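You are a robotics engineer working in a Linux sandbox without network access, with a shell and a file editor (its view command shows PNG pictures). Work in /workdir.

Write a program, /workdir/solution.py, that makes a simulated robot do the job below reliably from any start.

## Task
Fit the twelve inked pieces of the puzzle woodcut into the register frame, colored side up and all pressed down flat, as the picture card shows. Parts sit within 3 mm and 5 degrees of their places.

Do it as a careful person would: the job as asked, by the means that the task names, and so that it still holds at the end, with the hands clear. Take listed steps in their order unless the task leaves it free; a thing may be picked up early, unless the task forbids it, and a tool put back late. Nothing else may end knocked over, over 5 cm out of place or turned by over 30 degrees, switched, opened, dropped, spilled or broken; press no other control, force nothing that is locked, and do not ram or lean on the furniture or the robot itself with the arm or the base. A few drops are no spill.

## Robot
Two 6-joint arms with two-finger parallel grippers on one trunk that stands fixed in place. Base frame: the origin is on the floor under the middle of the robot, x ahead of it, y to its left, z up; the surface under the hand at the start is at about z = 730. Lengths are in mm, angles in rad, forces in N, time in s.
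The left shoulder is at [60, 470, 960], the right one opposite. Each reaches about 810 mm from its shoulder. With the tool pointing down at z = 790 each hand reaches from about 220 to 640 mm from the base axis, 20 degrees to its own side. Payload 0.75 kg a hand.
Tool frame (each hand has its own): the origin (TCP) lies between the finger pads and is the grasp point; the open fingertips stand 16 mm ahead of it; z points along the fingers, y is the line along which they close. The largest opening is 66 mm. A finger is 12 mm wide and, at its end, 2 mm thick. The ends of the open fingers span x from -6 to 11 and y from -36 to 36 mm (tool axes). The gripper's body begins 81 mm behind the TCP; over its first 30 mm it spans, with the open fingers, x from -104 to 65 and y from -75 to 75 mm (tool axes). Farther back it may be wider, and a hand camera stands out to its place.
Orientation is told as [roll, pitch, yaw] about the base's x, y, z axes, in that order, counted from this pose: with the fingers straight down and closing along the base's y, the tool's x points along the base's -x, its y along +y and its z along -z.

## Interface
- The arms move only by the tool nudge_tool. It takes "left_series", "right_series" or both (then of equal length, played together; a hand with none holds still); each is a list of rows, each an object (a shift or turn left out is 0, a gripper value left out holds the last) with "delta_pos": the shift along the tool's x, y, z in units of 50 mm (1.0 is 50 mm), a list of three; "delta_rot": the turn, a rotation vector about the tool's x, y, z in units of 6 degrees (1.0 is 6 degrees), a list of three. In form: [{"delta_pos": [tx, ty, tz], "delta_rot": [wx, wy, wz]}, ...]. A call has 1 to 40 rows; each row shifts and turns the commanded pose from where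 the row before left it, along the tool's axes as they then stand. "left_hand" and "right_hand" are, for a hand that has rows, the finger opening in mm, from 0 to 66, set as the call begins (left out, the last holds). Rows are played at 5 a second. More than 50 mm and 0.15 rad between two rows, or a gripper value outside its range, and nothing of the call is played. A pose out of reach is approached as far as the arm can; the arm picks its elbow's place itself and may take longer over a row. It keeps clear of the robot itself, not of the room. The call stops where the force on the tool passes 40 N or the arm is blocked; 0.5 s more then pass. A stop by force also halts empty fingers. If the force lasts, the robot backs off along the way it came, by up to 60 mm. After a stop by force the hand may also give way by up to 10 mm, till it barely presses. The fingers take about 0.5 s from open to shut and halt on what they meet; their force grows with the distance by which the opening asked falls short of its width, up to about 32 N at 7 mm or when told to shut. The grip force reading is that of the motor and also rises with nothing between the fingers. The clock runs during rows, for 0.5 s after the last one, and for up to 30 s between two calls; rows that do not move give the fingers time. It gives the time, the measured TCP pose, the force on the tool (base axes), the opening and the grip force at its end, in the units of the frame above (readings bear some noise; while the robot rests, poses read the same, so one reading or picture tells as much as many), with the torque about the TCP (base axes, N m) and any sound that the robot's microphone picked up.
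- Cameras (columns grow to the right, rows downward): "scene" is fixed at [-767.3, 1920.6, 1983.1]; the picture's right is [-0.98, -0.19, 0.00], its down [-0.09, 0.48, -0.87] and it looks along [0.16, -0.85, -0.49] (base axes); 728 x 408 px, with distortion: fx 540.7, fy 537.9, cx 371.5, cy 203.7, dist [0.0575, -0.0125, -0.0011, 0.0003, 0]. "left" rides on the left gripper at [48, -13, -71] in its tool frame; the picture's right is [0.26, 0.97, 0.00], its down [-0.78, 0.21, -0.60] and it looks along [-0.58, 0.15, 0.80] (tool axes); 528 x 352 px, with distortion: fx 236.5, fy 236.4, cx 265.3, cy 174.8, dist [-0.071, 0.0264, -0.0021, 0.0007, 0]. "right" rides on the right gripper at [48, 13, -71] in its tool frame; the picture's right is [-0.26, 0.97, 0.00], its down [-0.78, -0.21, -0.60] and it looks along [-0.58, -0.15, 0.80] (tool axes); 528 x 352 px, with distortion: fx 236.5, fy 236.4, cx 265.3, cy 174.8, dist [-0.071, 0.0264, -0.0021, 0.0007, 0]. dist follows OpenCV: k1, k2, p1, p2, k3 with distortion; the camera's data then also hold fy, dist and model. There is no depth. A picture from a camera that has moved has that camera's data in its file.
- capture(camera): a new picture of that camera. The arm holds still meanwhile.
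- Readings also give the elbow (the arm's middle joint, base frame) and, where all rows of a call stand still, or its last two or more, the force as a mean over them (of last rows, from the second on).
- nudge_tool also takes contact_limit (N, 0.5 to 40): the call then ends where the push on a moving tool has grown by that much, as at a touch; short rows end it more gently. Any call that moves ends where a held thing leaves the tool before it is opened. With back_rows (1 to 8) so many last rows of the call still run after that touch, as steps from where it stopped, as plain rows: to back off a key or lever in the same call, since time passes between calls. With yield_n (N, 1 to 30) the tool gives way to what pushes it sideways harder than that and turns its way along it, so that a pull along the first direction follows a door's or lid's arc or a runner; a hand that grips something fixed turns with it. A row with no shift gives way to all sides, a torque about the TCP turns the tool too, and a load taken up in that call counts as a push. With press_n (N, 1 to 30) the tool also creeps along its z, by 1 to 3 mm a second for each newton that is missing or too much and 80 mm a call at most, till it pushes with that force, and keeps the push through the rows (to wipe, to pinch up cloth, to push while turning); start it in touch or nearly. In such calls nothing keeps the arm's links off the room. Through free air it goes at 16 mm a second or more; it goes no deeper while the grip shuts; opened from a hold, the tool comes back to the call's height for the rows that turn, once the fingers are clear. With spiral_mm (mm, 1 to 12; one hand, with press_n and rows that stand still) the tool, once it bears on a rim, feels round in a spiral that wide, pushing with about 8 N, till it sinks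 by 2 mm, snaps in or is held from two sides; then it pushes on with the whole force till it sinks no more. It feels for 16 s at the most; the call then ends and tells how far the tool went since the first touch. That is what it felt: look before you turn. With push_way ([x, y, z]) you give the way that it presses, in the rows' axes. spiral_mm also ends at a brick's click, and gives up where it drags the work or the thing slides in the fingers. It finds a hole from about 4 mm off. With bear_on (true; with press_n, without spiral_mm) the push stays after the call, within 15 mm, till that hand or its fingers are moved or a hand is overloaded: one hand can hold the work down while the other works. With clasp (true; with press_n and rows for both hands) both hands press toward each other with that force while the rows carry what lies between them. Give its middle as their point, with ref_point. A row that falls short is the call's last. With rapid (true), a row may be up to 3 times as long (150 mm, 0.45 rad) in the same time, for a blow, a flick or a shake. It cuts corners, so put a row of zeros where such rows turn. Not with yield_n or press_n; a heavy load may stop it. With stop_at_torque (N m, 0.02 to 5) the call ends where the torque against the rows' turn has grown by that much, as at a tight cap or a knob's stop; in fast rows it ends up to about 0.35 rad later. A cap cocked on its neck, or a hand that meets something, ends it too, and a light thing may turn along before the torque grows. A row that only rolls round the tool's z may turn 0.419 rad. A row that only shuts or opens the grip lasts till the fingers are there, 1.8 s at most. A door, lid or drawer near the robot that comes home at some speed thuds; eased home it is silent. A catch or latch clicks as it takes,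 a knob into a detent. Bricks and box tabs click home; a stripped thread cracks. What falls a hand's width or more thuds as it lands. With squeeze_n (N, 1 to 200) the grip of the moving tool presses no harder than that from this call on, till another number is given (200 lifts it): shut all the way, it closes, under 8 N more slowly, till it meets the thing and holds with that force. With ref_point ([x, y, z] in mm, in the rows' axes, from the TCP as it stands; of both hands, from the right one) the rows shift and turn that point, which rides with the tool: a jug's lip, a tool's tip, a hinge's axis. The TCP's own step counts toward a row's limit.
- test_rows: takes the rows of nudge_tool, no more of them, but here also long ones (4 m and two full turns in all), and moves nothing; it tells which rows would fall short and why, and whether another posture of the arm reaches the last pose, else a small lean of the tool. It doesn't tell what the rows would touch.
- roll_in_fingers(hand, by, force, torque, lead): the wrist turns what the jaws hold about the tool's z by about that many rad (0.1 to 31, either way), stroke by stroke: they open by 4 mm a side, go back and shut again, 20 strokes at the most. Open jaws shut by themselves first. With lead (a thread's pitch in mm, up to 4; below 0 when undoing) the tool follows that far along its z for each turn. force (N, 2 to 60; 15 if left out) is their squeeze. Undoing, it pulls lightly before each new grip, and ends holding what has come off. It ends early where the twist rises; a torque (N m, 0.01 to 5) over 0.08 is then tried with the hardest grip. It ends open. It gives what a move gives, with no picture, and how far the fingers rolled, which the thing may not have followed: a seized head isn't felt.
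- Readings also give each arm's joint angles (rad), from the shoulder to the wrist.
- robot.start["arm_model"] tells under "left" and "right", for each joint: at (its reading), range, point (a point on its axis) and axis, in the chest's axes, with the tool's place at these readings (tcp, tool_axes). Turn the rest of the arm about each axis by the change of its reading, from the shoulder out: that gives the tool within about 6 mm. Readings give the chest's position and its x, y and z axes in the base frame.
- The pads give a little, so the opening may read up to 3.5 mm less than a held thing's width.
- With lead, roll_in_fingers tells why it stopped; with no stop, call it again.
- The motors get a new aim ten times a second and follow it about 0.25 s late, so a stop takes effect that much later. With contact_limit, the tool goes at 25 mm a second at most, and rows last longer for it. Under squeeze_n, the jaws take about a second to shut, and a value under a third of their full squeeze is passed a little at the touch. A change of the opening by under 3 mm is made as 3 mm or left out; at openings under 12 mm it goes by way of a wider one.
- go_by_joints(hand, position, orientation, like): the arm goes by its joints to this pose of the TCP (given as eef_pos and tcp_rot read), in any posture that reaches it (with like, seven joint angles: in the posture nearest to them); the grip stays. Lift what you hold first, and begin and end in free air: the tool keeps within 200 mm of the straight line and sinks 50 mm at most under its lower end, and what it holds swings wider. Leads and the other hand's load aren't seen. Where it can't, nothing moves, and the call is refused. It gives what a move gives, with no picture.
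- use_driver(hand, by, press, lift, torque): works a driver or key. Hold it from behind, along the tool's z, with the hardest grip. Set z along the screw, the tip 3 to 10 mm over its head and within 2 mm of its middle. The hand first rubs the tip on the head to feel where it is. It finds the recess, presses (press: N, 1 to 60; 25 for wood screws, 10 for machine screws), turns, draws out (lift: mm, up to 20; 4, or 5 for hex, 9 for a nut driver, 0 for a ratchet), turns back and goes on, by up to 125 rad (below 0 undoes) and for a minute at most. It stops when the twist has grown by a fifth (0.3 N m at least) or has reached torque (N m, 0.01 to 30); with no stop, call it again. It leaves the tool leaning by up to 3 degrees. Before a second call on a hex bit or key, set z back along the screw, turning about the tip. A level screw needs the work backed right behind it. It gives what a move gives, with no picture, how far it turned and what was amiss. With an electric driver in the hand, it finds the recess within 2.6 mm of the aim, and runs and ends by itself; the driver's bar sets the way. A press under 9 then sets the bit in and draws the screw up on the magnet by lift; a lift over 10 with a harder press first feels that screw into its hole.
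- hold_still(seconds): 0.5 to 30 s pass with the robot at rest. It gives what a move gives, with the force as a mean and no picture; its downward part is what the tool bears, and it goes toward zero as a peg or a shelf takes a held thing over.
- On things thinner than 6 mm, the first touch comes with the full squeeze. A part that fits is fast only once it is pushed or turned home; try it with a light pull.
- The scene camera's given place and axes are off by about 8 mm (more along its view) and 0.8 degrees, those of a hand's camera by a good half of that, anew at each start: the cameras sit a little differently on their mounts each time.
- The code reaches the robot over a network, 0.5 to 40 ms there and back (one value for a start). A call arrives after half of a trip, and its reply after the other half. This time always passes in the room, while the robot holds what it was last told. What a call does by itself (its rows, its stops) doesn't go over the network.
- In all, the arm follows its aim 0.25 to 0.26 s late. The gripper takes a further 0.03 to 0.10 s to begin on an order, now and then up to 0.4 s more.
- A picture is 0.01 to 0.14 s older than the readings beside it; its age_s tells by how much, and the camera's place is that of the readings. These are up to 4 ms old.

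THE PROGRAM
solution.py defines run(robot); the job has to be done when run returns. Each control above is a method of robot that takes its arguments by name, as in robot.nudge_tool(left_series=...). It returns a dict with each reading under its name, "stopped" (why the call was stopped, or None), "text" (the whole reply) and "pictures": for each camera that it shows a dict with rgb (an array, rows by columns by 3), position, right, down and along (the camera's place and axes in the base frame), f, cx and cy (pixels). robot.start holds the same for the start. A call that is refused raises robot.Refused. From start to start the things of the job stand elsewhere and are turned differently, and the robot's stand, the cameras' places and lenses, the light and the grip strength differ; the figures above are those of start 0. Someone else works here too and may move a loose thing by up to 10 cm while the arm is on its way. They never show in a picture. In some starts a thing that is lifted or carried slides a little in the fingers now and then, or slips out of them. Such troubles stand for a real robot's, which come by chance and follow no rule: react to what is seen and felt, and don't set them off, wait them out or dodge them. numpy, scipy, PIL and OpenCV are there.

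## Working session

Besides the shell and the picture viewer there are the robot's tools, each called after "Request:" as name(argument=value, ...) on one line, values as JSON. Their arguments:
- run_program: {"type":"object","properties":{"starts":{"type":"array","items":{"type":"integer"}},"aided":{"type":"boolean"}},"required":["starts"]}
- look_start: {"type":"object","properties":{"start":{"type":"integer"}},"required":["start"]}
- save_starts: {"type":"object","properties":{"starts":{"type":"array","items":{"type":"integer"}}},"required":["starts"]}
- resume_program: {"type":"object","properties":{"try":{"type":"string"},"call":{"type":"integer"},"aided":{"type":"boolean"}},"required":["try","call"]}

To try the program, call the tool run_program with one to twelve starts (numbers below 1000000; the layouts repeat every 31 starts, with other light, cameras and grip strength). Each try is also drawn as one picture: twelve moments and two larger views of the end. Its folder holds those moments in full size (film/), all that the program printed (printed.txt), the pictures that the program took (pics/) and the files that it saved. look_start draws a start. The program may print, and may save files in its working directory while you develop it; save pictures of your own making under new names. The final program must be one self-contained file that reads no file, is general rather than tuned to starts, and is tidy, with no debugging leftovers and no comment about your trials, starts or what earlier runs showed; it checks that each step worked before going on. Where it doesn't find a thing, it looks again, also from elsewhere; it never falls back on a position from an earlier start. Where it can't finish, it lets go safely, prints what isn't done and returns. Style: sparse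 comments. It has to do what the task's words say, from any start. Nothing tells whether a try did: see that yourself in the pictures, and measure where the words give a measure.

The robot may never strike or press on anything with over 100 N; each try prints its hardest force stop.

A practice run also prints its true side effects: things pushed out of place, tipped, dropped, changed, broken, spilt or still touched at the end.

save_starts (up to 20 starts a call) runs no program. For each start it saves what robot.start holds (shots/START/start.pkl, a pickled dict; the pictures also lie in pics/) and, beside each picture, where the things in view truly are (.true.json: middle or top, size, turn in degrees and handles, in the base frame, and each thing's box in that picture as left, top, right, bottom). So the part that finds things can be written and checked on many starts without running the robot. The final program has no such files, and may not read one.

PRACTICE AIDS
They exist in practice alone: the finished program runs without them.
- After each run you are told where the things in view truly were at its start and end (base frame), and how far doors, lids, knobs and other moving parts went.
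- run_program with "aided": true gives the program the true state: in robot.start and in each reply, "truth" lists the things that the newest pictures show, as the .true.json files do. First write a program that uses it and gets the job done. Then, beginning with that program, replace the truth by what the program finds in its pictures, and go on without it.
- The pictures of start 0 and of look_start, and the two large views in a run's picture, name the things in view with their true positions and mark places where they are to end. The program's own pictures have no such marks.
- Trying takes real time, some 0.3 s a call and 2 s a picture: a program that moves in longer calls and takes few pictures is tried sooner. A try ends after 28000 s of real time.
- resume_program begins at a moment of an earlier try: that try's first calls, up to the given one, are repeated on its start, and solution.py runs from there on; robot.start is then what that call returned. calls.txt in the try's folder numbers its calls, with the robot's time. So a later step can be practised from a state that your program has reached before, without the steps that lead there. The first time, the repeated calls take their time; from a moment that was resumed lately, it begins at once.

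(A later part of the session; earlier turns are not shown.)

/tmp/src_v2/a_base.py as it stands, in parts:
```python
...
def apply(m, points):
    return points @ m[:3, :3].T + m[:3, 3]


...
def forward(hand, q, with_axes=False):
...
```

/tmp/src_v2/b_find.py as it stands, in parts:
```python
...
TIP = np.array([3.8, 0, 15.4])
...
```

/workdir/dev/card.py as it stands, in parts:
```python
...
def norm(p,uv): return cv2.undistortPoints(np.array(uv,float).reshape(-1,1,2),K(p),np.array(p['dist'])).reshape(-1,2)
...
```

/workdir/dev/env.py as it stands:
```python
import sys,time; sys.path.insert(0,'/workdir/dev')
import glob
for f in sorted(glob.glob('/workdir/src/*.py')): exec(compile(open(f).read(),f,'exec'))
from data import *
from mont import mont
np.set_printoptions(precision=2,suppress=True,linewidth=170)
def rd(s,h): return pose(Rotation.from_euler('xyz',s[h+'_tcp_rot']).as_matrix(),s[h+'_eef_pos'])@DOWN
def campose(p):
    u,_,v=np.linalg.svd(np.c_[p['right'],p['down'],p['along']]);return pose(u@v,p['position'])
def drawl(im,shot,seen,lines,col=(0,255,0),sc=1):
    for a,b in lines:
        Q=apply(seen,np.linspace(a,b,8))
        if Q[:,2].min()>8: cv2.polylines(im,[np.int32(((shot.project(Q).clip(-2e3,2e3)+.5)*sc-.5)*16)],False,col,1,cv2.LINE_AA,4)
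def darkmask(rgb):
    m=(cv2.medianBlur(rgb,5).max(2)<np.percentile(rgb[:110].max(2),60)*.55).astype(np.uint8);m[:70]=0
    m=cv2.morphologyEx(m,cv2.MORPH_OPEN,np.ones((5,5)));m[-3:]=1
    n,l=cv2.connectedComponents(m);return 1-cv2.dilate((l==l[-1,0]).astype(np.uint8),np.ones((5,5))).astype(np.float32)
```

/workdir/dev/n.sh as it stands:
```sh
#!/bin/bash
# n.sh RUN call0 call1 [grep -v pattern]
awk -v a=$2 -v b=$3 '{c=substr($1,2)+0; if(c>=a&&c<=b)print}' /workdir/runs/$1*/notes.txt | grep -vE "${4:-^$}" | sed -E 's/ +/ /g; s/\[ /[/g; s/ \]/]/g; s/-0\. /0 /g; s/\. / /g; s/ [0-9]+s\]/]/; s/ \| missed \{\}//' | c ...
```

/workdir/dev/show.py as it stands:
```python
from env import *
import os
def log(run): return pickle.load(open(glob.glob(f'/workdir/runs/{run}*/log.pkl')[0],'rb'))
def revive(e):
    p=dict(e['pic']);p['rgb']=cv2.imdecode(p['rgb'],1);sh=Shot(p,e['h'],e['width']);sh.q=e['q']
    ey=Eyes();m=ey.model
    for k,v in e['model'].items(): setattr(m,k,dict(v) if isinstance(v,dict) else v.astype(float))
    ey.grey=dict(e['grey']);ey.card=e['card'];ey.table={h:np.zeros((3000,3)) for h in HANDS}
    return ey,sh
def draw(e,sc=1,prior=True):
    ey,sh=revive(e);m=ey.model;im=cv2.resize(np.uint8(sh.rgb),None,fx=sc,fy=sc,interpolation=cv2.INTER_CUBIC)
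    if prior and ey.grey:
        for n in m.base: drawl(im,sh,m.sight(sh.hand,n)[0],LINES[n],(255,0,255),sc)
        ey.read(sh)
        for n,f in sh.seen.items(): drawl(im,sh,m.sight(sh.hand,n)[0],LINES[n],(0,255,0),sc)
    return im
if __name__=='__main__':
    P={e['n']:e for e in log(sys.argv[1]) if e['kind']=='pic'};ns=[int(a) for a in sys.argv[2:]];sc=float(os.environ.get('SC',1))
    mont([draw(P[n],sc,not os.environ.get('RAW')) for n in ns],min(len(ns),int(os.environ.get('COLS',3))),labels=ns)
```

Request:
run_program(starts=[3,4,0,1], aided=true)

```text
start 3: the program ran to its end; ended at 628 s after 406 calls; force stops 0; side effects: none; picture: runs/021_start3/film.png
truly, at the start (base frame, mm): grey woodcut piece middle [473.0, 137.0, 739.0], turned -139.0 degrees; blue woodcut piece middle [337.0, 325.0, 739.0], turned 87.0 degrees; teal woodcut piece middle [560.0, -59.0, 739.0], turned 159.0 degrees; green woodcut piece middle [376.0, -310.0, 739.0], turned -168.0 degrees; brown woodcut piece middle [405.0, -228.0, 739.0], turned 7.0 degrees; yellow woodcut piece middle [355.0, 172.0, 739.0], turned 80.0 degrees; white woodcut piece middle [433.0, -155.0, 739.0], turned 73.0 degrees; pink woodcut piece middle [490.0, -333.0, 739.0], turned -71.0 degrees; red woodcut piece middle [564.0, 93.0, 739.0], turned -168.0 degrees; black woodcut piece middle [309.0, -128.0, 739.0], turned 169.0 degrees; purple woodcut piece middle [248.0, 48.0, 739.0], turned -65.0 degrees; orange woodcut piece middle [466.0, 309.0, 739.0], turned -149.0 degrees; picture card middle [779.0, -55.0, 863.0], turned -96.0 degrees
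truly, at the end (base frame, mm): grey woodcut piece middle [381.0, 53.0, 748.0], turned -90.0 degrees; blue woodcut piece middle [374.0, -10.0, 748.0], turned -90.0 degrees; teal woodcut piece middle [387.0, -73.0, 748.0], turned -90.0 degrees; green woodcut piece middle [407.0, 40.0, 748.0], turned -90.0 degrees; brown woodcut piece middle [396.0, -23.0, 748.0], turned -91.0 degrees; yellow woodcut piece middle [437.0, -74.0, 748.0], turned -90.0 degrees; white woodcut piece middle [444.0, -26.0, 748.0], turned -89.0 degrees; red woodcut piece middle [458.0, 47.0, 748.0], turned -90.0 degrees; black woodcut piece middle [464.0, 64.0, 748.0], turned -90.0 degrees; purple woodcut piece middle [475.0, 8.0, 748.0], turned -90.0 degrees; orange woodcut piece middle [470.0, -62.0, 748.0], turned -90.0 degrees; scrap tray middle [350.0, 510.0, 745.0], turned -90.0 degrees; knurled end nut middle [550.0, 610.0, 738.0], turned -90.0 degrees; roller spindle middle [380.0, 800.0, 846.0], turned -90.0 degrees; roller handle middle [560.0, 690.0, 752.0], turned -90.0 degrees
{'SURVEY:': 1, 'PLAN': 12, 'IN': 12, 'RELEASED': 12, 'DRAG': 1, 'OUT': 1, 'PRESS': 12} inside 12
clock 628.2 calls 406 pics 124 cpu 42

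start 4: the program ran to its end; ended at 993 s after 619 calls; force stops 0; side effects: none; picture: runs/021_start4/film.png
truly, at the start (base frame, mm): grey woodcut piece middle [345.0, 51.0, 739.0], turned 61.0 degrees; blue woodcut piece middle [609.0, -51.0, 739.0], turned 100.0 degrees; teal woodcut piece middle [594.0, -204.0, 739.0], turned 94.0 degrees; green woodcut piece middle [352.0, -231.0, 739.0], turned 16.0 degrees; brown woodcut piece middle [449.0, -350.0, 739.0], turned -49.0 degrees; yellow woodcut piece middle [539.0, 189.0, 739.0], turned -93.0 degrees; white woodcut piece middle [335.0, -110.0, 739.0], turned 77.0 degrees; pink woodcut piece middle [539.0, -339.0, 739.0], turned 19.0 degrees; red woodcut piece middle [617.0, 157.0, 739.0], turned 158.0 degrees; black woodcut piece middle [341.0, -384.0, 739.0], turned 80.0 degrees; purple woodcut piece middle [380.0, 234.0, 739.0], turned -72.0 degrees; orange woodcut piece middle [333.0, 359.0, 739.0], turned -25.0 degrees
truly, at the end (base frame, mm): grey woodcut piece middle [431.0, 53.0, 748.0], turned -90.0 degrees; blue woodcut piece middle [424.0, -9.0, 748.0], turned -90.0 degrees; teal woodcut piece middle [438.0, -71.0, 748.0], turned -90.0 degrees; green woodcut piece middle [457.0, 41.0, 748.0], turned -90.0 degrees; brown woodcut piece middle [446.0, -21.0, 748.0], turned -90.0 degrees; yellow woodcut piece middle [488.0, -74.0, 748.0], turned -90.0 degrees; white woodcut piece middle [496.0, -24.0, 748.0], turned -90.0 degrees; pink woodcut piece middle [492.0, 17.0, 748.0], turned -89.0 degrees; red woodcut piece middle [507.0, 48.0, 748.0], turned -90.0 degrees; black woodcut piece middle [514.0, 64.0, 748.0], turned -90.0 degrees; purple woodcut piece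 middle [525.0, 10.0, 748.0], turned -90.0 degrees; orange woodcut piece middle [521.0, -61.0, 748.0], turned -90.0 degrees; scrap tray middle [400.0, 510.0, 745.0], turned -90.0 degrees; roller spindle middle [430.0, 800.0, 846.0], turned -90.0 degrees
{'SURVEY:': 1, 'PLAN': 22, 'IN': 13, 'RELEASED': 19, 'DRAG': 5, 'SPOT': 5, 'OUT': 3, 'TROUBLE': 2, 'ASIDE': 2, 'PRESS': 12} inside 12
clock 992.9 calls 619 pics 178 cpu 65

start 0: the program ran to its end; ended at 809 s after 488 calls; force stops 0; side effects: none; picture: runs/021_start0/film.png
truly, at the start (base frame, mm): grey woodcut piece middle [437.0, 214.0, 739.0], turned 118.0 degrees; blue woodcut piece middle [582.0, 196.0, 739.0], turned -131.0 degrees; teal woodcut piece middle [616.0, -275.0, 739.0], turned -171.0 degrees; green woodcut piece middle [499.0, -248.0, 739.0], turned 157.0 degrees; brown woodcut piece middle [263.0, -200.0, 739.0], turned -70.0 degrees; yellow woodcut piece middle [297.0, -51.0, 739.0], turned 87.0 degrees; white woodcut piece middle [350.0, -237.0, 739.0], turned 158.0 degrees; pink woodcut piece middle [480.0, -391.0, 739.0], turned 69.0 degrees; red woodcut piece middle [561.0, -55.0, 739.0], turned 72.0 degrees; black woodcut piece middle [384.0, -418.0, 739.0], turned -63.0 degrees; purple woodcut piece middle [389.0, 111.0, 739.0], turned 34.0 degrees; orange woodcut piece middle [537.0, 317.0, 739.0], turned 125.0 degrees; picture card middle [772.0, -104.0, 863.0], turned -89.0 degrees
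truly, at the end (base frame, mm): grey woodcut piece middle [381.0, 3.0, 748.0], turned -90.0 degrees; blue woodcut piece middle [374.0, -60.0, 748.0], turned -90.0 degrees; teal woodcut piece middle [388.0, -122.0, 748.0], turned -90.0 degrees; green woodcut piece middle [407.0, -10.0, 748.0], turned -90.0 degrees; brown woodcut piece middle [396.0, -72.0, 748.0], turned -89.0 degrees; yellow woodcut piece middle [438.0, -123.0, 748.0], turned -90.0 degrees; white woodcut piece middle [446.0, -76.0, 748.0], turned -90.0 degrees; pink woodcut piece middle [442.0, -34.0, 748.0], turned -91.0 degrees; red woodcut piece middle [456.0, -4.0, 748.0], turned -91.0 degrees; black woodcut piece middle [463.0, 14.0, 748.0], turned -90.0 degrees; purple woodcut piece middle [475.0, -40.0, 748.0], turned -90.0 degrees; orange woodcut piece middle [471.0, -112.0, 748.0], turned -90.0 degrees; scrap tray middle [350.0, 460.0, 745.0], turned -90.0 degrees; knurled end nut middle [550.0, 560.0, 738.0], turned -90.0 degrees; roller spindle middle [380.0, 750.0, 846.0], turned -90.0 degrees; roller handle middle [560.0, 640.0, 752.0], turned -90.0 degrees
{'SURVEY:': 1, 'PLAN': 16, 'IN': 12, 'RELEASED': 16, 'DRAG': 4, 'SPOT': 1, 'PRESS': 12} inside 12
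clock 809.3 calls 488 pics 143 cpu 48

start 1: the program ran to its end; ended at 780 s after 527 calls; force stops 0; side effects: none; picture: runs/021_start1/film.png
truly, at the start (base frame, mm): grey woodcut piece middle [299.0, -1.0, 739.0], turned -105.0 degrees; blue woodcut piece middle [542.0, 77.0, 739.0], turned -99.0 degrees; teal woodcut piece middle [579.0, -129.0, 739.0], turned -148.0 degrees; green woodcut piece middle [335.0, -242.0, 739.0], turned 92.0 degrees; brown woodcut piece middle [543.0, -346.0, 739.0], turned -63.0 degrees; yellow woodcut piece middle [517.0, 274.0, 739.0], turned -8.0 degrees; white woodcut piece middle [427.0, -322.0, 739.0], turned 165.0 degrees; pink woodcut piece middle [450.0, -226.0, 739.0], turned -48.0 degrees; red woodcut piece middle [595.0, 278.0, 739.0], turned -90.0 degrees; black woodcut piece middle [283.0, -160.0, 739.0], turned 93.0 degrees; purple woodcut piece middle [378.0, 151.0, 739.0], turned 24.0 degrees; orange woodcut piece middle [395.0, 315.0, 739.0], turned -93.0 degrees; roller spindle middle [380.0, 750.0, 846.0], turned -90.0 degrees; scrap tray middle [350.0, 460.0, 745.0], turned -90.0 degrees; roller handle middle [560.0, 640.0, 752.0], turned -90.0 degrees; knurled end nut middle [550.0, 560.0, 738.0], turned -90.0 degrees
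truly, at the end (base frame, mm): grey woodcut piece middle [381.0, 3.0, 748.0], turned -90.0 degrees; blue woodcut piece middle [374.0, -60.0, 748.0], turned -90.0 degrees; teal woodcut piece middle [387.0, -122.0, 748.0], turned -90.0 degrees; green woodcut piece middle [408.0, -9.0, 748.0], turned -90.0 degrees; brown woodcut piece middle [396.0, -72.0, 748.0], turned -90.0 degrees; yellow woodcut piece middle [436.0, -123.0, 748.0], turned -90.0 degrees; white woodcut piece middle [446.0, -74.0, 748.0], turned -90.0 degrees; pink woodcut piece middle [444.0, -33.0, 748.0], turned -90.0 degrees; red woodcut piece middle [457.0, -2.0, 748.0], turned -90.0 degrees; black woodcut piece middle [464.0, 14.0, 748.0], turned -90.0 degrees; purple woodcut piece middle [475.0, -41.0, 748.0], turned -90.0 degrees; orange woodcut piece middle [471.0, -112.0, 748.0], turned -90.0 degrees; scrap tray middle [350.0, 460.0, 745.0], turned -90.0 degrees; roller spindle middle [380.0, 750.0, 846.0], turned -90.0 degrees
{'SURVEY:': 1, 'PLAN': 14, 'IN': 12, 'RELEASED': 14, 'DRAG': 10, 'OUT': 1, 'PRESS': 12} inside 12
clock 780.0 calls 527 pics 150 cpu 48
```

```bash
cd /workdir; ls runs/021_start4 runs/021_start4/film; for s in 0 1 3 4; do echo == $s; dev/n.sh 021_start$s 44 900 | grep -E " OUT|DRAG|TROUBLE|TIPPED|SPOT|ASIDE|!!|MOVED" | cut -c1-135; done
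```

```text
runs/021_start4:
calls.txt
film
film.png
log.pkl
notes.txt
pics
printed.txt
solution.py

runs/021_start4/film:
00_0s.png
01_35s.png
02_70s.png
03_111s.png
04_162s.png
05_244s.png
06_308s.png
07_438s.png
08_601s.png
09_780s.png
10_868s.png
11_993s.png
== 0
[284 p95] DRAG brown [-3.2 -0.3 -0.] off [-0.3 2.1 0.1 0 0 -4.9]
[295 p97] DRAG orange [2.5 -0.4 -0.] off [0.8 -1.3 0.1 0 0 0.1]
[306 p99] DRAG yellow [0.7 -0.6 -0.] off [0.6 -0.8 0 0 0 -0.5]
[315 p101] DRAG purple [0.5 1 -0.] off [1.8 0.7 0 0 0 0.2]
[387 p122] SPOT brown True off [0.6 -1 0 0 0 0.1] true [395 -73 748.] yaw -90.0 tilt 0
== 1
[184 p66] DRAG brown [-3.7 1.1 -0.] off [1.2 2.5 0.1 0 -0.1 4.4]
[195 p68] DRAG teal [-1.2 0.4 -0.] off [0.5 0 0 0 0 0.5]
[206 p70] DRAG orange [0.4 -0.7 -0.] off [0.5 0.8 0 0 0 -0.]
[231 p76] DRAG brown [-4.1 0.6 -0.] off [0.6 2.9 0 0 0 4.4]
[241 p78] DRAG teal [-2.7 -1.2 0.] off [-1.1 1.5 0 0 0 1.]
[252 p80] DRAG orange [0.4 -0.8 -0.] off [0.4 0.8 0 0 0 -0.1]
[282 p87] OUT yellow way 90 [0.2 -3.2] room -1.2 off [-0.4 1.4 33 -6.1 0.2 -0.6] foot 35.7
[486 p142] DRAG pink [-1.9 -2.2 -0.] off [-2.2 1.9 0 0 0 -0.]
[496 p144] DRAG pink [-1.6 -1.9 -0.] off [-1.9 1.6 0 0 0 0.1]
[506 p146] DRAG pink [-1.4 -1.9 -0.] off [-1.9 1.4 0 0 0 0.2]
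[516 p148] DRAG pink [-1.6 -2.1 -0.] off [-2.1 1.6 0 0 0 0.2]
== 3
[238 p84] DRAG yellow [1 -3.8 -0.] off [-2.6 -1 0.2 0.1 0 -1.]
[316 p105] OUT pink way -45 [-1.2 2.5] room 0.7 off [-2.6 1.6 33.4 3.4 3.9 -0.2] foot 36.4
== 4
[66 p27] DRAG blue [-13 -73.9 0.] at [601.3 -56.3 730 0 0 99.]
[78 p29] SPOT blue True at [597.7 -56.8 729.8 6.9 6.8 100.3] true [610 -50 739.] yaw 100.0 tilt 0
[80 p30] DRAG blue [-13 -73.9 0.] at [598 -56.8 730.1 6.2 5.2 100.6]
[91 p32] SPOT blue True at [596.8 -80.6 729 8.1 7 101.6] true [609 -74 739.] yaw 101.0 tilt 0
[93 p33] DRAG blue [-7.8 -44.3 0.] at [596 -81.6 730.9 7.2 7.5 100.9]
[103 p35] SPOT blue True at [597.8 -95.3 730 0 0 100.5] true [606 -89 739.] yaw 101.0 tilt 0
[286 p89] OUT yellow way -150 [-4.2 4.2] room -0.4 off [-3.5 1.5 29.2 2.7 -4.1 -0.2] foot 31.4
[301 p95] SPOT orange True off [-7.1 0.8 0 0 0 0.2] true [521 -54 748.] yaw -90.0 tilt 0
[320 p100] OUT purple way -105 [0 0.] room 1.1 off [0.1 -0.6 31.3 5.9 -1.3 -0.3] foot 34.5
[327 p103] TROUBLE out of reach
[327 p103] ASIDE purple
[357 p110] OUT purple way -75 [0 0.] room 1.4 off [-0.6 0.9 29.8 5.4 1.2 0.3] foot 32.7
[365 p114] TROUBLE out of reach
[365 p114] ASIDE purple
[433 p133] DRAG black [-0.3 -0.7 -0.] off [-0.6 -0.5 2.6 -2.4 -0.2 0.4]
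[444 p136] SPOT orange True off [0.8 -0.6 0 0 0 0.1] true [520 -62 748.] yaw -90.0 tilt 0
[444 p136] DRAG yellow [-0.1 -7.9 -0.] off [-6.7 0 0.1 0 0 0.2]
```

View /workdir/runs/021_start4/film.png

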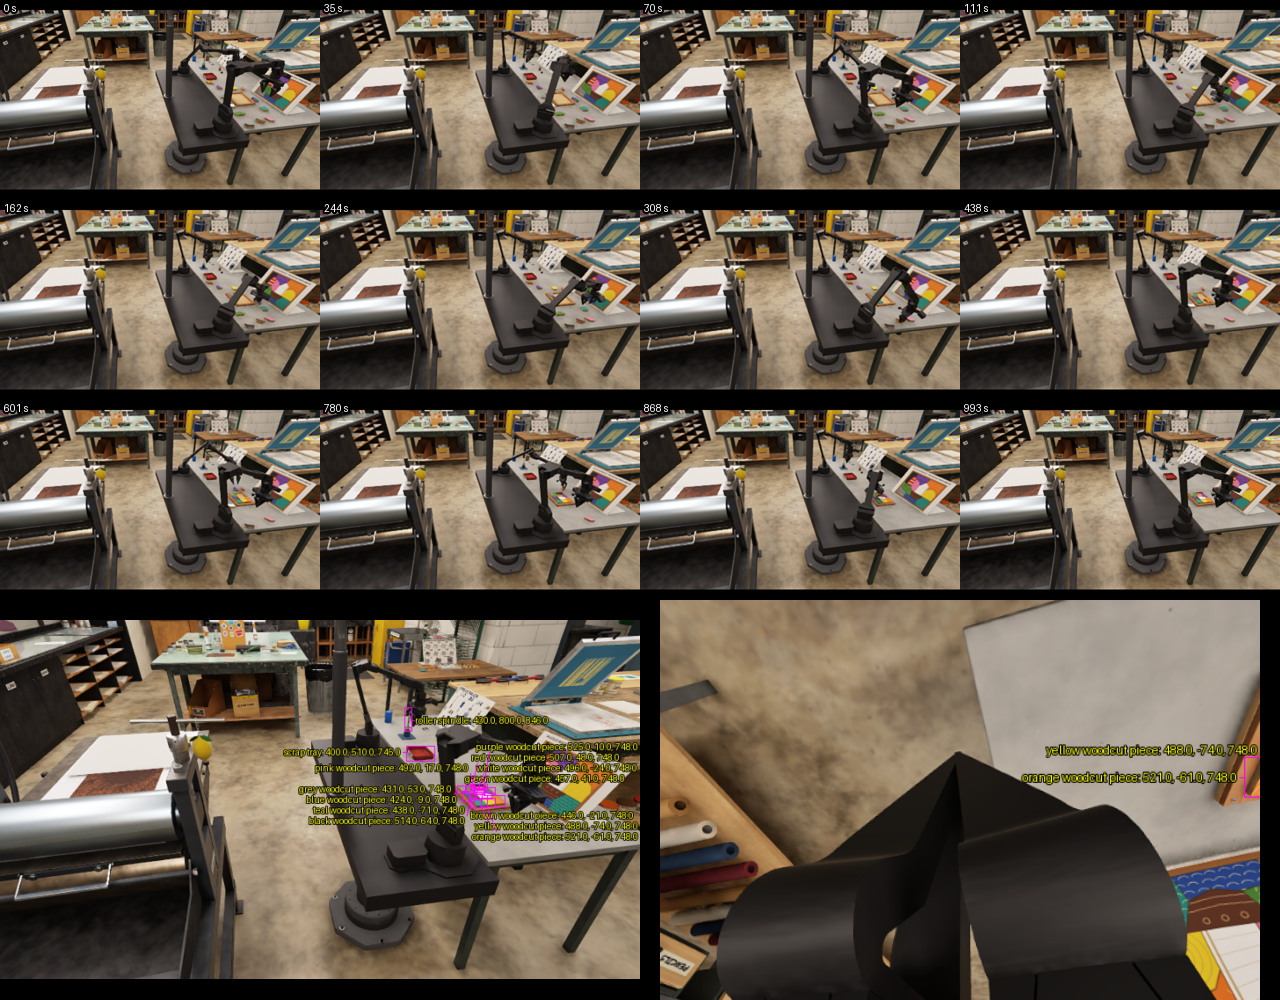

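```bash
cd /workdir; dev/n.sh 021_start4 66 103 'entry|refit' | cut -c1-150; dev/n.sh 021_start1 486 496 | cut -c1-150
```

```text
[66 p27] look left seen frame purple grey | missed {'orange': 1.0}
[66 p27] RELEASED grey off [-0.4 -0.7 0 0 0 -0.1] true [431 53 748.] yaw -90.0 tilt 0
[66 p27] PLAN blue None
[66 p27] DRAG blue [-13 -73.9 0.] at [601.3 -56.3 730 0 0 99.]
[67 p27] travel left err [-0.2 0.5 0.] q [0.14, -0.32, 2.24, 0.03, 1.22, 0.07]
[68 p27] travel right err [1.1 -0.9 -0.1] q [0.67, 1.08, 0.77, -0.08, 0.68, 0.26]
[69 p28] look right seen blue red
[70 p28] slide by [-0.6 2.2 -23.6] err [0.2 -0.7 -2.] F [-7.6, -5.2, 2.5]
[71 p28] slide C by [-0.2 0.7 -11.] err [2.4 1.4 5.2] F [-1.2, -2.0, 3.6]
[72 p28] slide C by [-13 -73.9 -4.2] err [0.4 1.5 2.2] F [6.6, 4.8, -3.1]
[73 p28] slide C by [-0.6 -3 -2.2] err [-0.5 -0.2 -1.1] F [4.1, 2.5, -0.5]
[75 p28] slide by [0 0 32.] err [0.3 -0.2 0.1] F [6.2, 4.4, -4.1]
[76 p28] slide by [0 0 10.3] err [0.8 0.3 2.3] F [6.2, 5.0, -3.4]
[77 p28] travel right err [-0.6 -0.4 2.8] q [0.57, 0.81, 1.01, 0.03, 0.97, 0.09]
[78 p29] look right seen frame teal red | missed {'blue': 1.0}
[78 p29] find_tipped blue True
[78 p29] SPOT blue True at [597.7 -56.8 729.8 6.9 6.8 100.3] true [610 -50 739.] yaw 100.0 tilt 0
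[78 p29] located blue at [597.7 -56.8 729.8 6.9 6.8 100.3] true [610 -50 739.] yaw 100.0 tilt 0
[79 p29] travel right err [0.9 -1.2 0.1] q [0.94, 0.83, 0.95, 0.08, 1.02, -0.08]
[80 p30] look right seen frame purple grey blue | missed {'orange': 1.0}
[80 p30] located grey off [-0.4 -0.8 0 0 0 -0.] true [431 53 748.] yaw -90.0 tilt 0
[80 p30] PLAN blue None
[80 p30] DRAG blue [-13 -73.9 0.] at [598 -56.8 730.1 6.2 5.2 100.6]
[81 p30] travel right err [-1.2 1.5 0.7] q [0.63, 1.07, 0.78, 0.17, 0.68, -0.18]
[82 p31] look right seen frame blue
[83 p31] slide by [1.9 -0.6 -24.6] err [-0.1 1.2 0.3] F [-7.8, -5.6, 1.9]
[84 p31] slide C by [0.1 -1.2 -13.3] err [0.8 2.2 5.5] F [-8.4, -5.1, 6.3]
[85 p31] slide C by [-13 -73.9 -4.5] err [-0.3 1.8 1.3] F [8.9, 4.3, -3.7]
[86 p31] slide C by [0 -3.5 -1.3] err [-1.6 1 -0.8] F [5.0, 2.4, -3.3]
[88 p31] slide by [0 0 32.] err [-0.8 0.8 -0.9] F [7.5, 5.0, -3.4]
[89 p31] slide by [0 0 12.1] err [1.1 0.6 1.] F [5.1, 2.7, -3.3]
[90 p31] travel right err [-1.3 1.6 0.4] q [0.53, 0.82, 1.0, 0.13, 0.97, -0.25]
[91 p32] look right seen frame yellow teal red | missed {'blue': 1.0}
[91 p32] find_tipped blue True
[91 p32] SPOT blue True at [596.8 -80.6 729 8.1 7 101.6] true [609 -74 739.] yaw 101.0 tilt 0
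[91 p32] located blue at [596.8 -80.6 729 8.1 7 101.6] true [609 -74 739.] yaw 101.0 tilt 0
[92 p32] travel right err [0.6 0.6 -1.5] q [0.95, 0.83, 0.96, 0.08, 1.0, -0.08]
[93 p33] look right seen frame purple grey blue | missed {'orange': 1.0}
[93 p33] located grey off [-0.5 -0.9 0 0 0 -0.] true [431 53 748.] yaw -90.0 tilt 0
[93 p33] PLAN blue None
[93 p33] DRAG blue [-7.8 -44.3 0.] at [596 -81.6 730.9 7.2 7.5 100.9]
[94 p33] travel right err [0.9 0.3 -1.3] q [0.64, 1.05, 0.79, -0.03, 0.74, 0.19]
[95 p34] look right seen red blue
[96 p34] slide by [-0.2 -0.2 -23.2] err [0.6 -0.6 -0.4] F [-8.2, -5.8, 1.4]
[97 p34] slide C by [-0.6 0.6 -12.6] err [1.1 0.5 5.1] F [-3.2, -2.6, 5.2]
[98 p34] slide C by [-7.8 -44.3 -4.1] err [-0.2 6.4 4.6] F [8.0, 5.2, -2.1]
[99 p34] slide C by [-0.9 -12.6 -4.6] err [-0.8 6.8 4.7] F [7.7, 4.9, -1.5]
[101 p34] slide by [0 0 32.] err [-0.1 0 -0.1] F [2.6, 1.6, -2.9]
[102 p34] travel right err [-1.4 0.8 -1.9] q [0.58, 0.84, 0.97, 0.03, 0.98, 0.09]
[103 p35] look right seen frame teal red | missed {'blue': 1.0}
[103 p35] SPOT blue True at [597.8 -95.3 730 0 0 100.5] true [606 -89 739.] yaw 101.0 tilt 0
[103 p35] located blue at [597.8 -95.3 730 0 0 100.5] true [606 -89 739.] yaw 101.0 tilt 0
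[486 p142] look right seen frame orange purple black green pink white red
[486 p142] located purple off [0 0.7 0 0 0 -0.] true [475 -41 748.] yaw -90.0 tilt 0
[486 p142] DRAG pink [-1.9 -2.2 -0.] off [-2.2 1.9 0 0 0 -0.]
[487 p142] travel right err [1 1.8 -0.7] q [0.87, 0.9, 1.0, -0.07, 1.04, 0.11]
[488 p143] look right seen frame orange purple black green pink grey white red
[489 p143] slide by [-0.9 -1.5 -23.5] err [-0.5 0.2 -0.3] F [0.3, 0.3, 1.0]
[490 p143] slide C by [0.5 -0.2 -12.7] err [0 0.5 5.1] F [-5.4, -7.0, 9.4]
[491 p143] slide C by [-1.9 -2.2 -4.2] err [1.4 1.9 4.3] F [5.4, 7.2, -0.7]
[492 p143] slide C by [-3 -3.8 -4.3] err [1.1 2 4.4] F [5.7, 7.0, -1.4]
[494 p143] slide by [0 0 32.] err [0.5 0.6 0.8] F [2.0, 1.8, -2.4]
[495 p143] travel right err [0.9 -1.2 1.4] q [0.95, 0.78, 1.03, -0.07, 1.21, 0.19]
[496 p144] look right seen frame orange purple yellow green pink brown grey white red
[496 p144] located green off [-0.5 -0.4 0 0 0 0.3] true [408 -9 748.] yaw -90.0 tilt 0
[496 p144] DRAG pink [-1.6 -1.9 -0.] off [-1.9 1.6 0 0 0 0.1]
```

```bash
cd /workdir; dev/n.sh 021_start4 276 327 'look|travel|grip' | cut -c1-140
```

```text
[276 p88] hold yellow change [0.2 -0.2 0 -0.2 -0.1 -0.1] off [-4.3 3.2 33.1 5.1 -8.8 0.2] true [490 -67 781.] yaw -90.0 tilt 10
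[277 p88] slide C by [0.8 0.4 -12.9] err [1.7 2 2.5] F [0.7, 1.5, 0.5]
[278 p88] slide C by [-1.7 -2 -5.] err [-0.9 1 2.6] F [-1.0, -1.4, 3.5]
[279 p88] slide C by [-4 -4.1 -1.6] err [1.3 1.5 2.2] F [7.4, 9.7, -1.7]
[280 p88] slide C by [-0.7 -2.6 -8.1] err [1.4 4.4 5.9] F [5.8, 6.4, 1.8]
[281 p88] slide C by [0.3 -7.4 -5.9] err [0.7 7.9 5.6] F [3.1, 4.5, 8.4]
[282 p88] slide C by [-3.4 -7.1 -5.6] err [0.5 3.6 5.9] F [0.9, 1.8, 1.6]
[283 p88] slide C by [3 -1.6 -5.9] err [0.6 4.1 5.7] F [-7.3, -7.5, 6.4]
[284 p89] hold yellow change [-0.2 -0.2 0.3 0.1 0.2 0.] off [-5.9 1.9 18.5 2.4 -2.1 0.5] true [489 -67 767.] yaw -90.0 tilt 3
[285 p89] slide C by [-2 -5.2 -2.3] err [1.2 3.3 3.] F [-4.8, -5.4, 1.9]
[286 p89] slide by [0 0 11.9] err [0.3 0 -1.8] F [0.6, 0.5, -3.4]
[286 p89] OUT yellow way -150 [-4.2 4.2] room -0.4 off [-3.5 1.5 29.2 2.7 -4.1 -0.2] foot 31.4
[287 p90] hold yellow change [0.1 -0.2 -0.5 0.1 -0.1 -0.1] off [-3.3 1.3 28.7 2.8 -4.2 -0.3] true [488 -69 777.] yaw -90.0 tilt 5
[288 p90] slide by [-3.8 -4.9 2.4] err [0.7 0.1 1.3] F [-7.8, -6.1, 0.2]
[289 p91] hold yellow change [0.4 -0.3 0.2 -0.1 0 0.] off [0.5 -4.8 32.2 -11.2 3 0.1] true [484 -74 780.] yaw -90.0 tilt 11
[290 p91] slide C by [-0.4 0.3 -13.5] err [0.5 0.1 1.3] F [0.5, 0.1, 1.8]
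[291 p91] slide C by [6.5 -0.5 -2.8] err [-0.2 1.6 0.7] F [-8.1, -7.3, 1.9]
[292 p91] slide C by [-1.1 -1.2 -6.] err [-0.8 4.3 1.1] F [7.2, 7.8, -1.6]
[293 p92] hold yellow change [0 0 -0.1 0.1 0 0.] off [-3.9 1.2 13.1 -3.4 1.4 0.3] true [489 -69 761.] yaw -90.0 tilt 4
[293 p92] IN yellow way 75 [0 -5.8] room -1.2 off [-3.9 1.2 13.1 -3.4 1.4 0.3] foot 15.1
[294 p92] slide C by [-2 -2.6 -6.3] err [1.5 2.3 0.9] F [5.8, 6.3, -1.9]
[295 p93] hold yellow change [-0.1 -0.2 -0.1 0.2 0.1 0.1] off [-3.5 1.3 7.7 0.3 0.6 0.4] true [488 -70 756.] yaw -90.0 tilt 1
[298 p93] slide by [0 0 38.] err [1.1 1 0.9] F [0.6, 1.5, -2.8]
[299 p94] RELEASED yellow off [-6.7 0 0 0 0 0.2] true [487 -66 748.] yaw -90.0 tilt 0
[301 p95] SPOT orange True off [-7.1 0.8 0 0 0 0.2] true [521 -54 748.] yaw -90.0 tilt 0
[301 p95] located orange off [-7.1 0.8 0 0 0 0.2] true [521 -54 748.] yaw -90.0 tilt 0
[301 p95] PLAN purple left g 106 cost 3.8 w 29.8 lean -32 at [374.7 230.3 730 0 0 -72.5] stage None
[305 p96] place purple at [374.8 230.2 730 0 0 -72.5] true [380 234 739.] yaw -72.0 tilt 0
[306 p96] slide by [0.4 -0.6 -30.7] err [0.1 -0.3 1.7] F [-1.2, 1.7, 2.6]
[307 p96] slide C by [-0.1 0.3 -15.7] err [0.2 0.1 0.7] F [-2.2, 2.3, 1.9]
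[309 p96] slide by [0 0 40.] err [-0.1 0.5 0.6] F [3.3, -2.2, -4.2]
[310 p97] hold purple change [3.5 0.6 0.3 -0.8 0.2 8.1] at [376.5 227.5 770.8 -0.2 0.6 -64.3] true [381 232 780.] yaw -64.0 tilt 1
[312 p98] hold purple change [0 -0.2 -0.1 -0.1 0 -0.1] off [0 -0.7 29.5 -0.2 -0.2 -0.1] true [524 9 778.] yaw -90.0 tilt 1
[313 p98] slide by [-2.7 0.9 1.5] err [-0.1 -0.7 2.4] F [6.4, -4.8, -3.7]
[314 p99] hold purple change [-0.2 0.2 -0.4 0 -0.3 0.2] off [0.6 -0.3 32.1 11.9 -3.5 0.] true [522 9 780.] yaw -90.0 tilt 12
[315 p99] slide C by [-0.1 0.6 -14.] err [-0.4 0 -0.6] F [-3.1, 1.6, 1.6]
[316 p99] slide C by [-0.9 0.3 -0.9] err [0.7 -0.9 -0.1] F [6.0, -3.8, -2.8]
[317 p99] slide C by [1 0.4 -5.2] err [-1 -0.6 -0.5] F [-8.2, 5.1, 2.1]
[318 p100] refit purple True
[318 p100] hold purple change [2.9 -0.4 1.8 -1.3 -10.1 -0.2] off [3 -3.4 13.1 2.6 -11.1 -0.5] true [520 8 761.] yaw -91.0 tilt 11
[319 p100] slide C by [2.3 0.9 4.7] err [-0.6 -1.2 -0.6] F [-7.7, 6.4, 1.7]
[320 p100] slide by [0 0 16.6] err [0.2 0.9 0.4] F [1.7, -1.5, -3.4]
[320 p100] OUT purple way -105 [0 0.] room 1.1 off [0.1 -0.6 31.3 5.9 -1.3 -0.3] foot 34.5
[321 p101] hold purple change [1 -0.4 0.1 -0.3 -2.9 -0.1] off [1.1 -1.1 31.4 5.6 -4.3 -0.5] true [522 9 780.] yaw -91.0 tilt 8
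[322 p101] slide by [-1.2 1.1 -0.4] err [-0.8 -1.9 1.7] F [8.0, -6.9, -2.4]
[323 p102] hold purple change [0 0 0.2 -0.1 -1 -0.] off [1.8 -1.3 31.9 11.8 -4.4 -0.2] true [521 8 780.] yaw -91.0 tilt 13
[324 p102] slide C by [0.8 1.6 -13.6] err [0 0.6 -2.2] F [-5.3, 4.4, 1.5]
[325 p102] slide C by [-1.3 -0.2 0.7] err [0.1 0.2 -0.6] F [6.3, -5.0, -3.1]
[326 p102] slide C by [1.8 -0.7 -4.7] err [-1 -0.1 0.2] F [-8.3, 7.1, 1.2]
[327 p103] refit purple True
[327 p103] hold purple change [2.8 -0.2 1.8 -0.4 -9.4 0.1] off [2.2 -3.3 13.8 3.4 -10.3 -0.4] true [520 9 762.] yaw -91.0 tilt 10
[327 p103] TROUBLE out of reach
[327 p103] ASIDE purple
```

```bash
cd /workdir; for s in 0 1 3 4; do echo == $s; grep -E "hold|RELEASED" runs/021_start$s/notes.txt | grep -B1 "RELEASED.*off" | grep -v '^--' | sed -E 's/.*(hold|RELEASED) +([a-z]+).* off (\[[^]]*\]).*/\2 \3/; s/ +/ /g' | paste - - ; done; cd dev; python - <<'E'
from show import *
D=[]
for s in '0134':
  for e in log('021_start'+s):
    if e['kind']=='play' and len(e['path'])==1:
        D.append(apply(forward(e['h'],e['q']),TIP)-apply(forward(e['h'],e['start']),TIP))
D=np.array(D);print(len(D),D.std(0),np.percentile(np.linalg.norm(D,axis=1),[50,75,90,100]))
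E
```

```text
== 0
grey [ 0.4 -0.1 3.8 -0.1 0.2 -0.1]	grey [-0.3 -0.7 -0. 0. -0. -0. ]
blue [ 0.7 1.6 4.7 -0.2 0.1 -0.1]	blue [-1.5 -0.6 -0. -0. -0. 0.3]
teal [ 0.3 0.6 3.1 -0.3 -0.2 -0.3]	teal [ 0.1 -0.7 0. -0. -0. -0.4]
green [ 1. 0.6 6.2 -0. 0.2 -0.2]	green [ 1.1 -0.1 0. -0. -0. 2.3]
brown [-1.2 -0.4 8.4 0.1 -0. -0. ]	brown [-0.3 2.8 0. 0. 0. -3.7]
orange [-2.9 -1.2 4.6 0.1 -0.3 -0.3]	orange [-0.1 -0.3 0. -0. 0. 0.6]
yellow [-3.3 1.5 6.5 0.3 0.2 0.1]	yellow [ 0.4 -0.9 0. -0. 0. -0.3]
purple [-3.7 -0.2 4.2 0.2 -0.1 0. ]	purple [ 2.1 0.3 0. -0. -0. 0.1]
black [ 1.1 -0.5 3.1 -0. -0.5 -0.4]	black [-0.4 0.2 0.1 -0. 0. -0.2]
white [ 0.5 1.6 8. 0.3 0.1 -0.1]	white [ 0.3 1.1 0. -0. 0. -1.2]
red [-1.1 -1. 9.1 -0.2 -0.1 0.4]	red [ 0.5 -0.6 0. 0. -0. -0.6]
pink [ 0.1 -0.4 6.6 -0.1 -0. -0.2]	pink [-0.6 -0.6 0. 0. -0. -0.8]
== 1
grey [ 1.5 2.5 6.1 0.1 -0.1 0.2]	grey [-0.4 0. -0. 0. -0. -0.6]
blue [ 1.2 0.3 5.4 -0.2 -0.1 -0.1]	blue [ 0.2 0.3 -0.1 -0. -0. 1.4]
teal [-0.5 3.5 5.3 -0.1 -0.1 0.3]	teal [ 0.5 -0.4 0. 0. -0. 0.6]
green [-0.2 -0.4 6.6 0.2 0.6 -0.1]	green [ 0.4 3.1 -0. -0. -0. 0.3]
brown [-0. -0.9 6.8 -0.3 -0.1 -0.3]	brown [ 1.2 2.5 -0. -0. -0.1 4.4]
orange [-1.2 -1.6 5.7 0.1 -0. -0.1]	orange [ 0.5 0.8 0. 0. -0. -0. ]
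yellow [-0.9 -1.1 5. -0.1 0.1 0.2]	yellow [ 0.4 -1.3 0. -0. -0. 0.7]
purple [-4. -2.4 4.7 -0.3 -0.2 0.1]	purple [ 1.2 0.3 0.1 0.1 -0. -0.1]
black [ 0.7 -1.6 4.8 -0.1 0.1 0.1]	black [-0.5 0.8 0. 0. -0. -0. ]
white [ 1. -0.3 8.2 0.3 0.1 0.2]	white [ 0.4 -1.7 0. 0. -0. -0.5]
red [-0.5 -0.5 8.6 0. -0.3 -0.3]	red [ 0.4 1.2 0. 0. -0. -1.9]
pink [ 0. -0.7 7.7 -0. -0.1 -0.2]	pink [ 0.4 0.2 0. -0. -0. 1.1]
== 3
grey [ 1.1 2.2 4.5 -0.3 -0.2 -0.1]	grey [-0.7 -0.5 -0. 0. -0. -0.3]
blue [ 0.6 2.7 5.2 -0.1 -0.2 0. ]	blue [-1.4 -0.4 0.1 0. 0.1 -0.9]
teal [-1.1 0.8 6.4 0.3 -0.1 -0. ]	teal [-2.3 0.5 -0. -0. -0. -0.7]
green [ 0.9 -0.4 6.8 0.3 -0.1 -0.1]	green [ 0.9 1. 0. -0. -0. -0.9]
brown [ 0.2 -0.7 6.5 -0. -0.2 -0. ]	brown [ 0.6 2.8 0. -0. 0. -0.4]
orange [-0.8 -1. 4.7 -0. -0.1 0.2]	orange [ 0.5 -0.2 -0. 0. 0. -0.3]
yellow [-1.9 -0.6 8.8 -0.3 1. -0.1]	yellow [-2.9 -1.1 0. 0. 0. -0.9]
purple [-3.4 -0.8 5.2 0.3 0.4 0. ]	purple [ 1.4 -0.5 0. 0. 0. 0.4]
black [-0.1 -1.8 3. -0. 0.3 0. ]	black [ 0.9 0.2 0.1 -0. 0. 1.5]
white [ 1.5 -1.2 8.4 0.1 0. -0.1]	white [ 1.1 -0.5 0.1 -0. 0. 0.8]
red [-1.2 -0.9 9.1 -0.3 -0.6 0.2]	red [ 0.9 -1.8 0.1 0. 0. 0.3]
pink [-0.5 -0.5 6.4 0.1 0.4 -0.1]	pink [-1.4 -0.2 0.1 0. 0. -0.3]
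== 4
grey [ 0.1 1.8 3.6 -0.1 0.1 -0.1]	grey [-0.4 -0.7 -0. -0. -0. -0.1]
blue [-0.9 2.5 6.6 0.3 0.2 -0.1]	blue [-1.2 1.3 -0. -0. 0. 0.1]
teal [-1.7 2.4 4.8 0.2 0.2 0.1]	teal [ 0.1 -0.8 0.1 -0. -0. 0.2]
green [ 1.4 -0.2 8.4 -0. -0.1 0.2]	green [ 2.6 1.6 -0. -0. 0. -1.6]
brown [-0.9 -1.1 7.7 0.2 -0.1 -0. ]	brown [-1.4 1.9 -0. -0. -0. -0.1]
orange [-1.4 -2.7 4.4 0.1 0. -0.1]	orange [ 0.3 -0.1 -0. -0. -0. -0.2]
yellow [-3.5 1.3 7.7 0.3 0.6 0.4]	yellow [-6.7 -0. -0. 0. -0. 0.2]
purple [-7.7 -0.1 5.3 0.3 -0.1 0. ]	purple [ 1.9 0.6 0. 0. -0. 0. ]
black [ 1. -1. 4.8 -0.2 -0.5 -0.2]	black [-0.6 -0.5 2.6 -2.4 -0.2 0.4]
white [ 1.4 -0.3 7.9 0.2 -0.1 -0.2]	white [ 0.4 -0.8 0.1 0. -0. -0.1]
red [-1.3 -1.2 8.3 0.1 -0.2 -0.2]	red [-0.2 -0.9 0.1 0. -0. 0.7]
pink [ 1.8 -0.5 8.5 -0.2 -0.5 -0.3]	pink [ 0.4 -1.3 0.1 0. 0. 2.2]
129 [0.34 0.54 0.82] [0.43 0.8  1.28 6.75]
```

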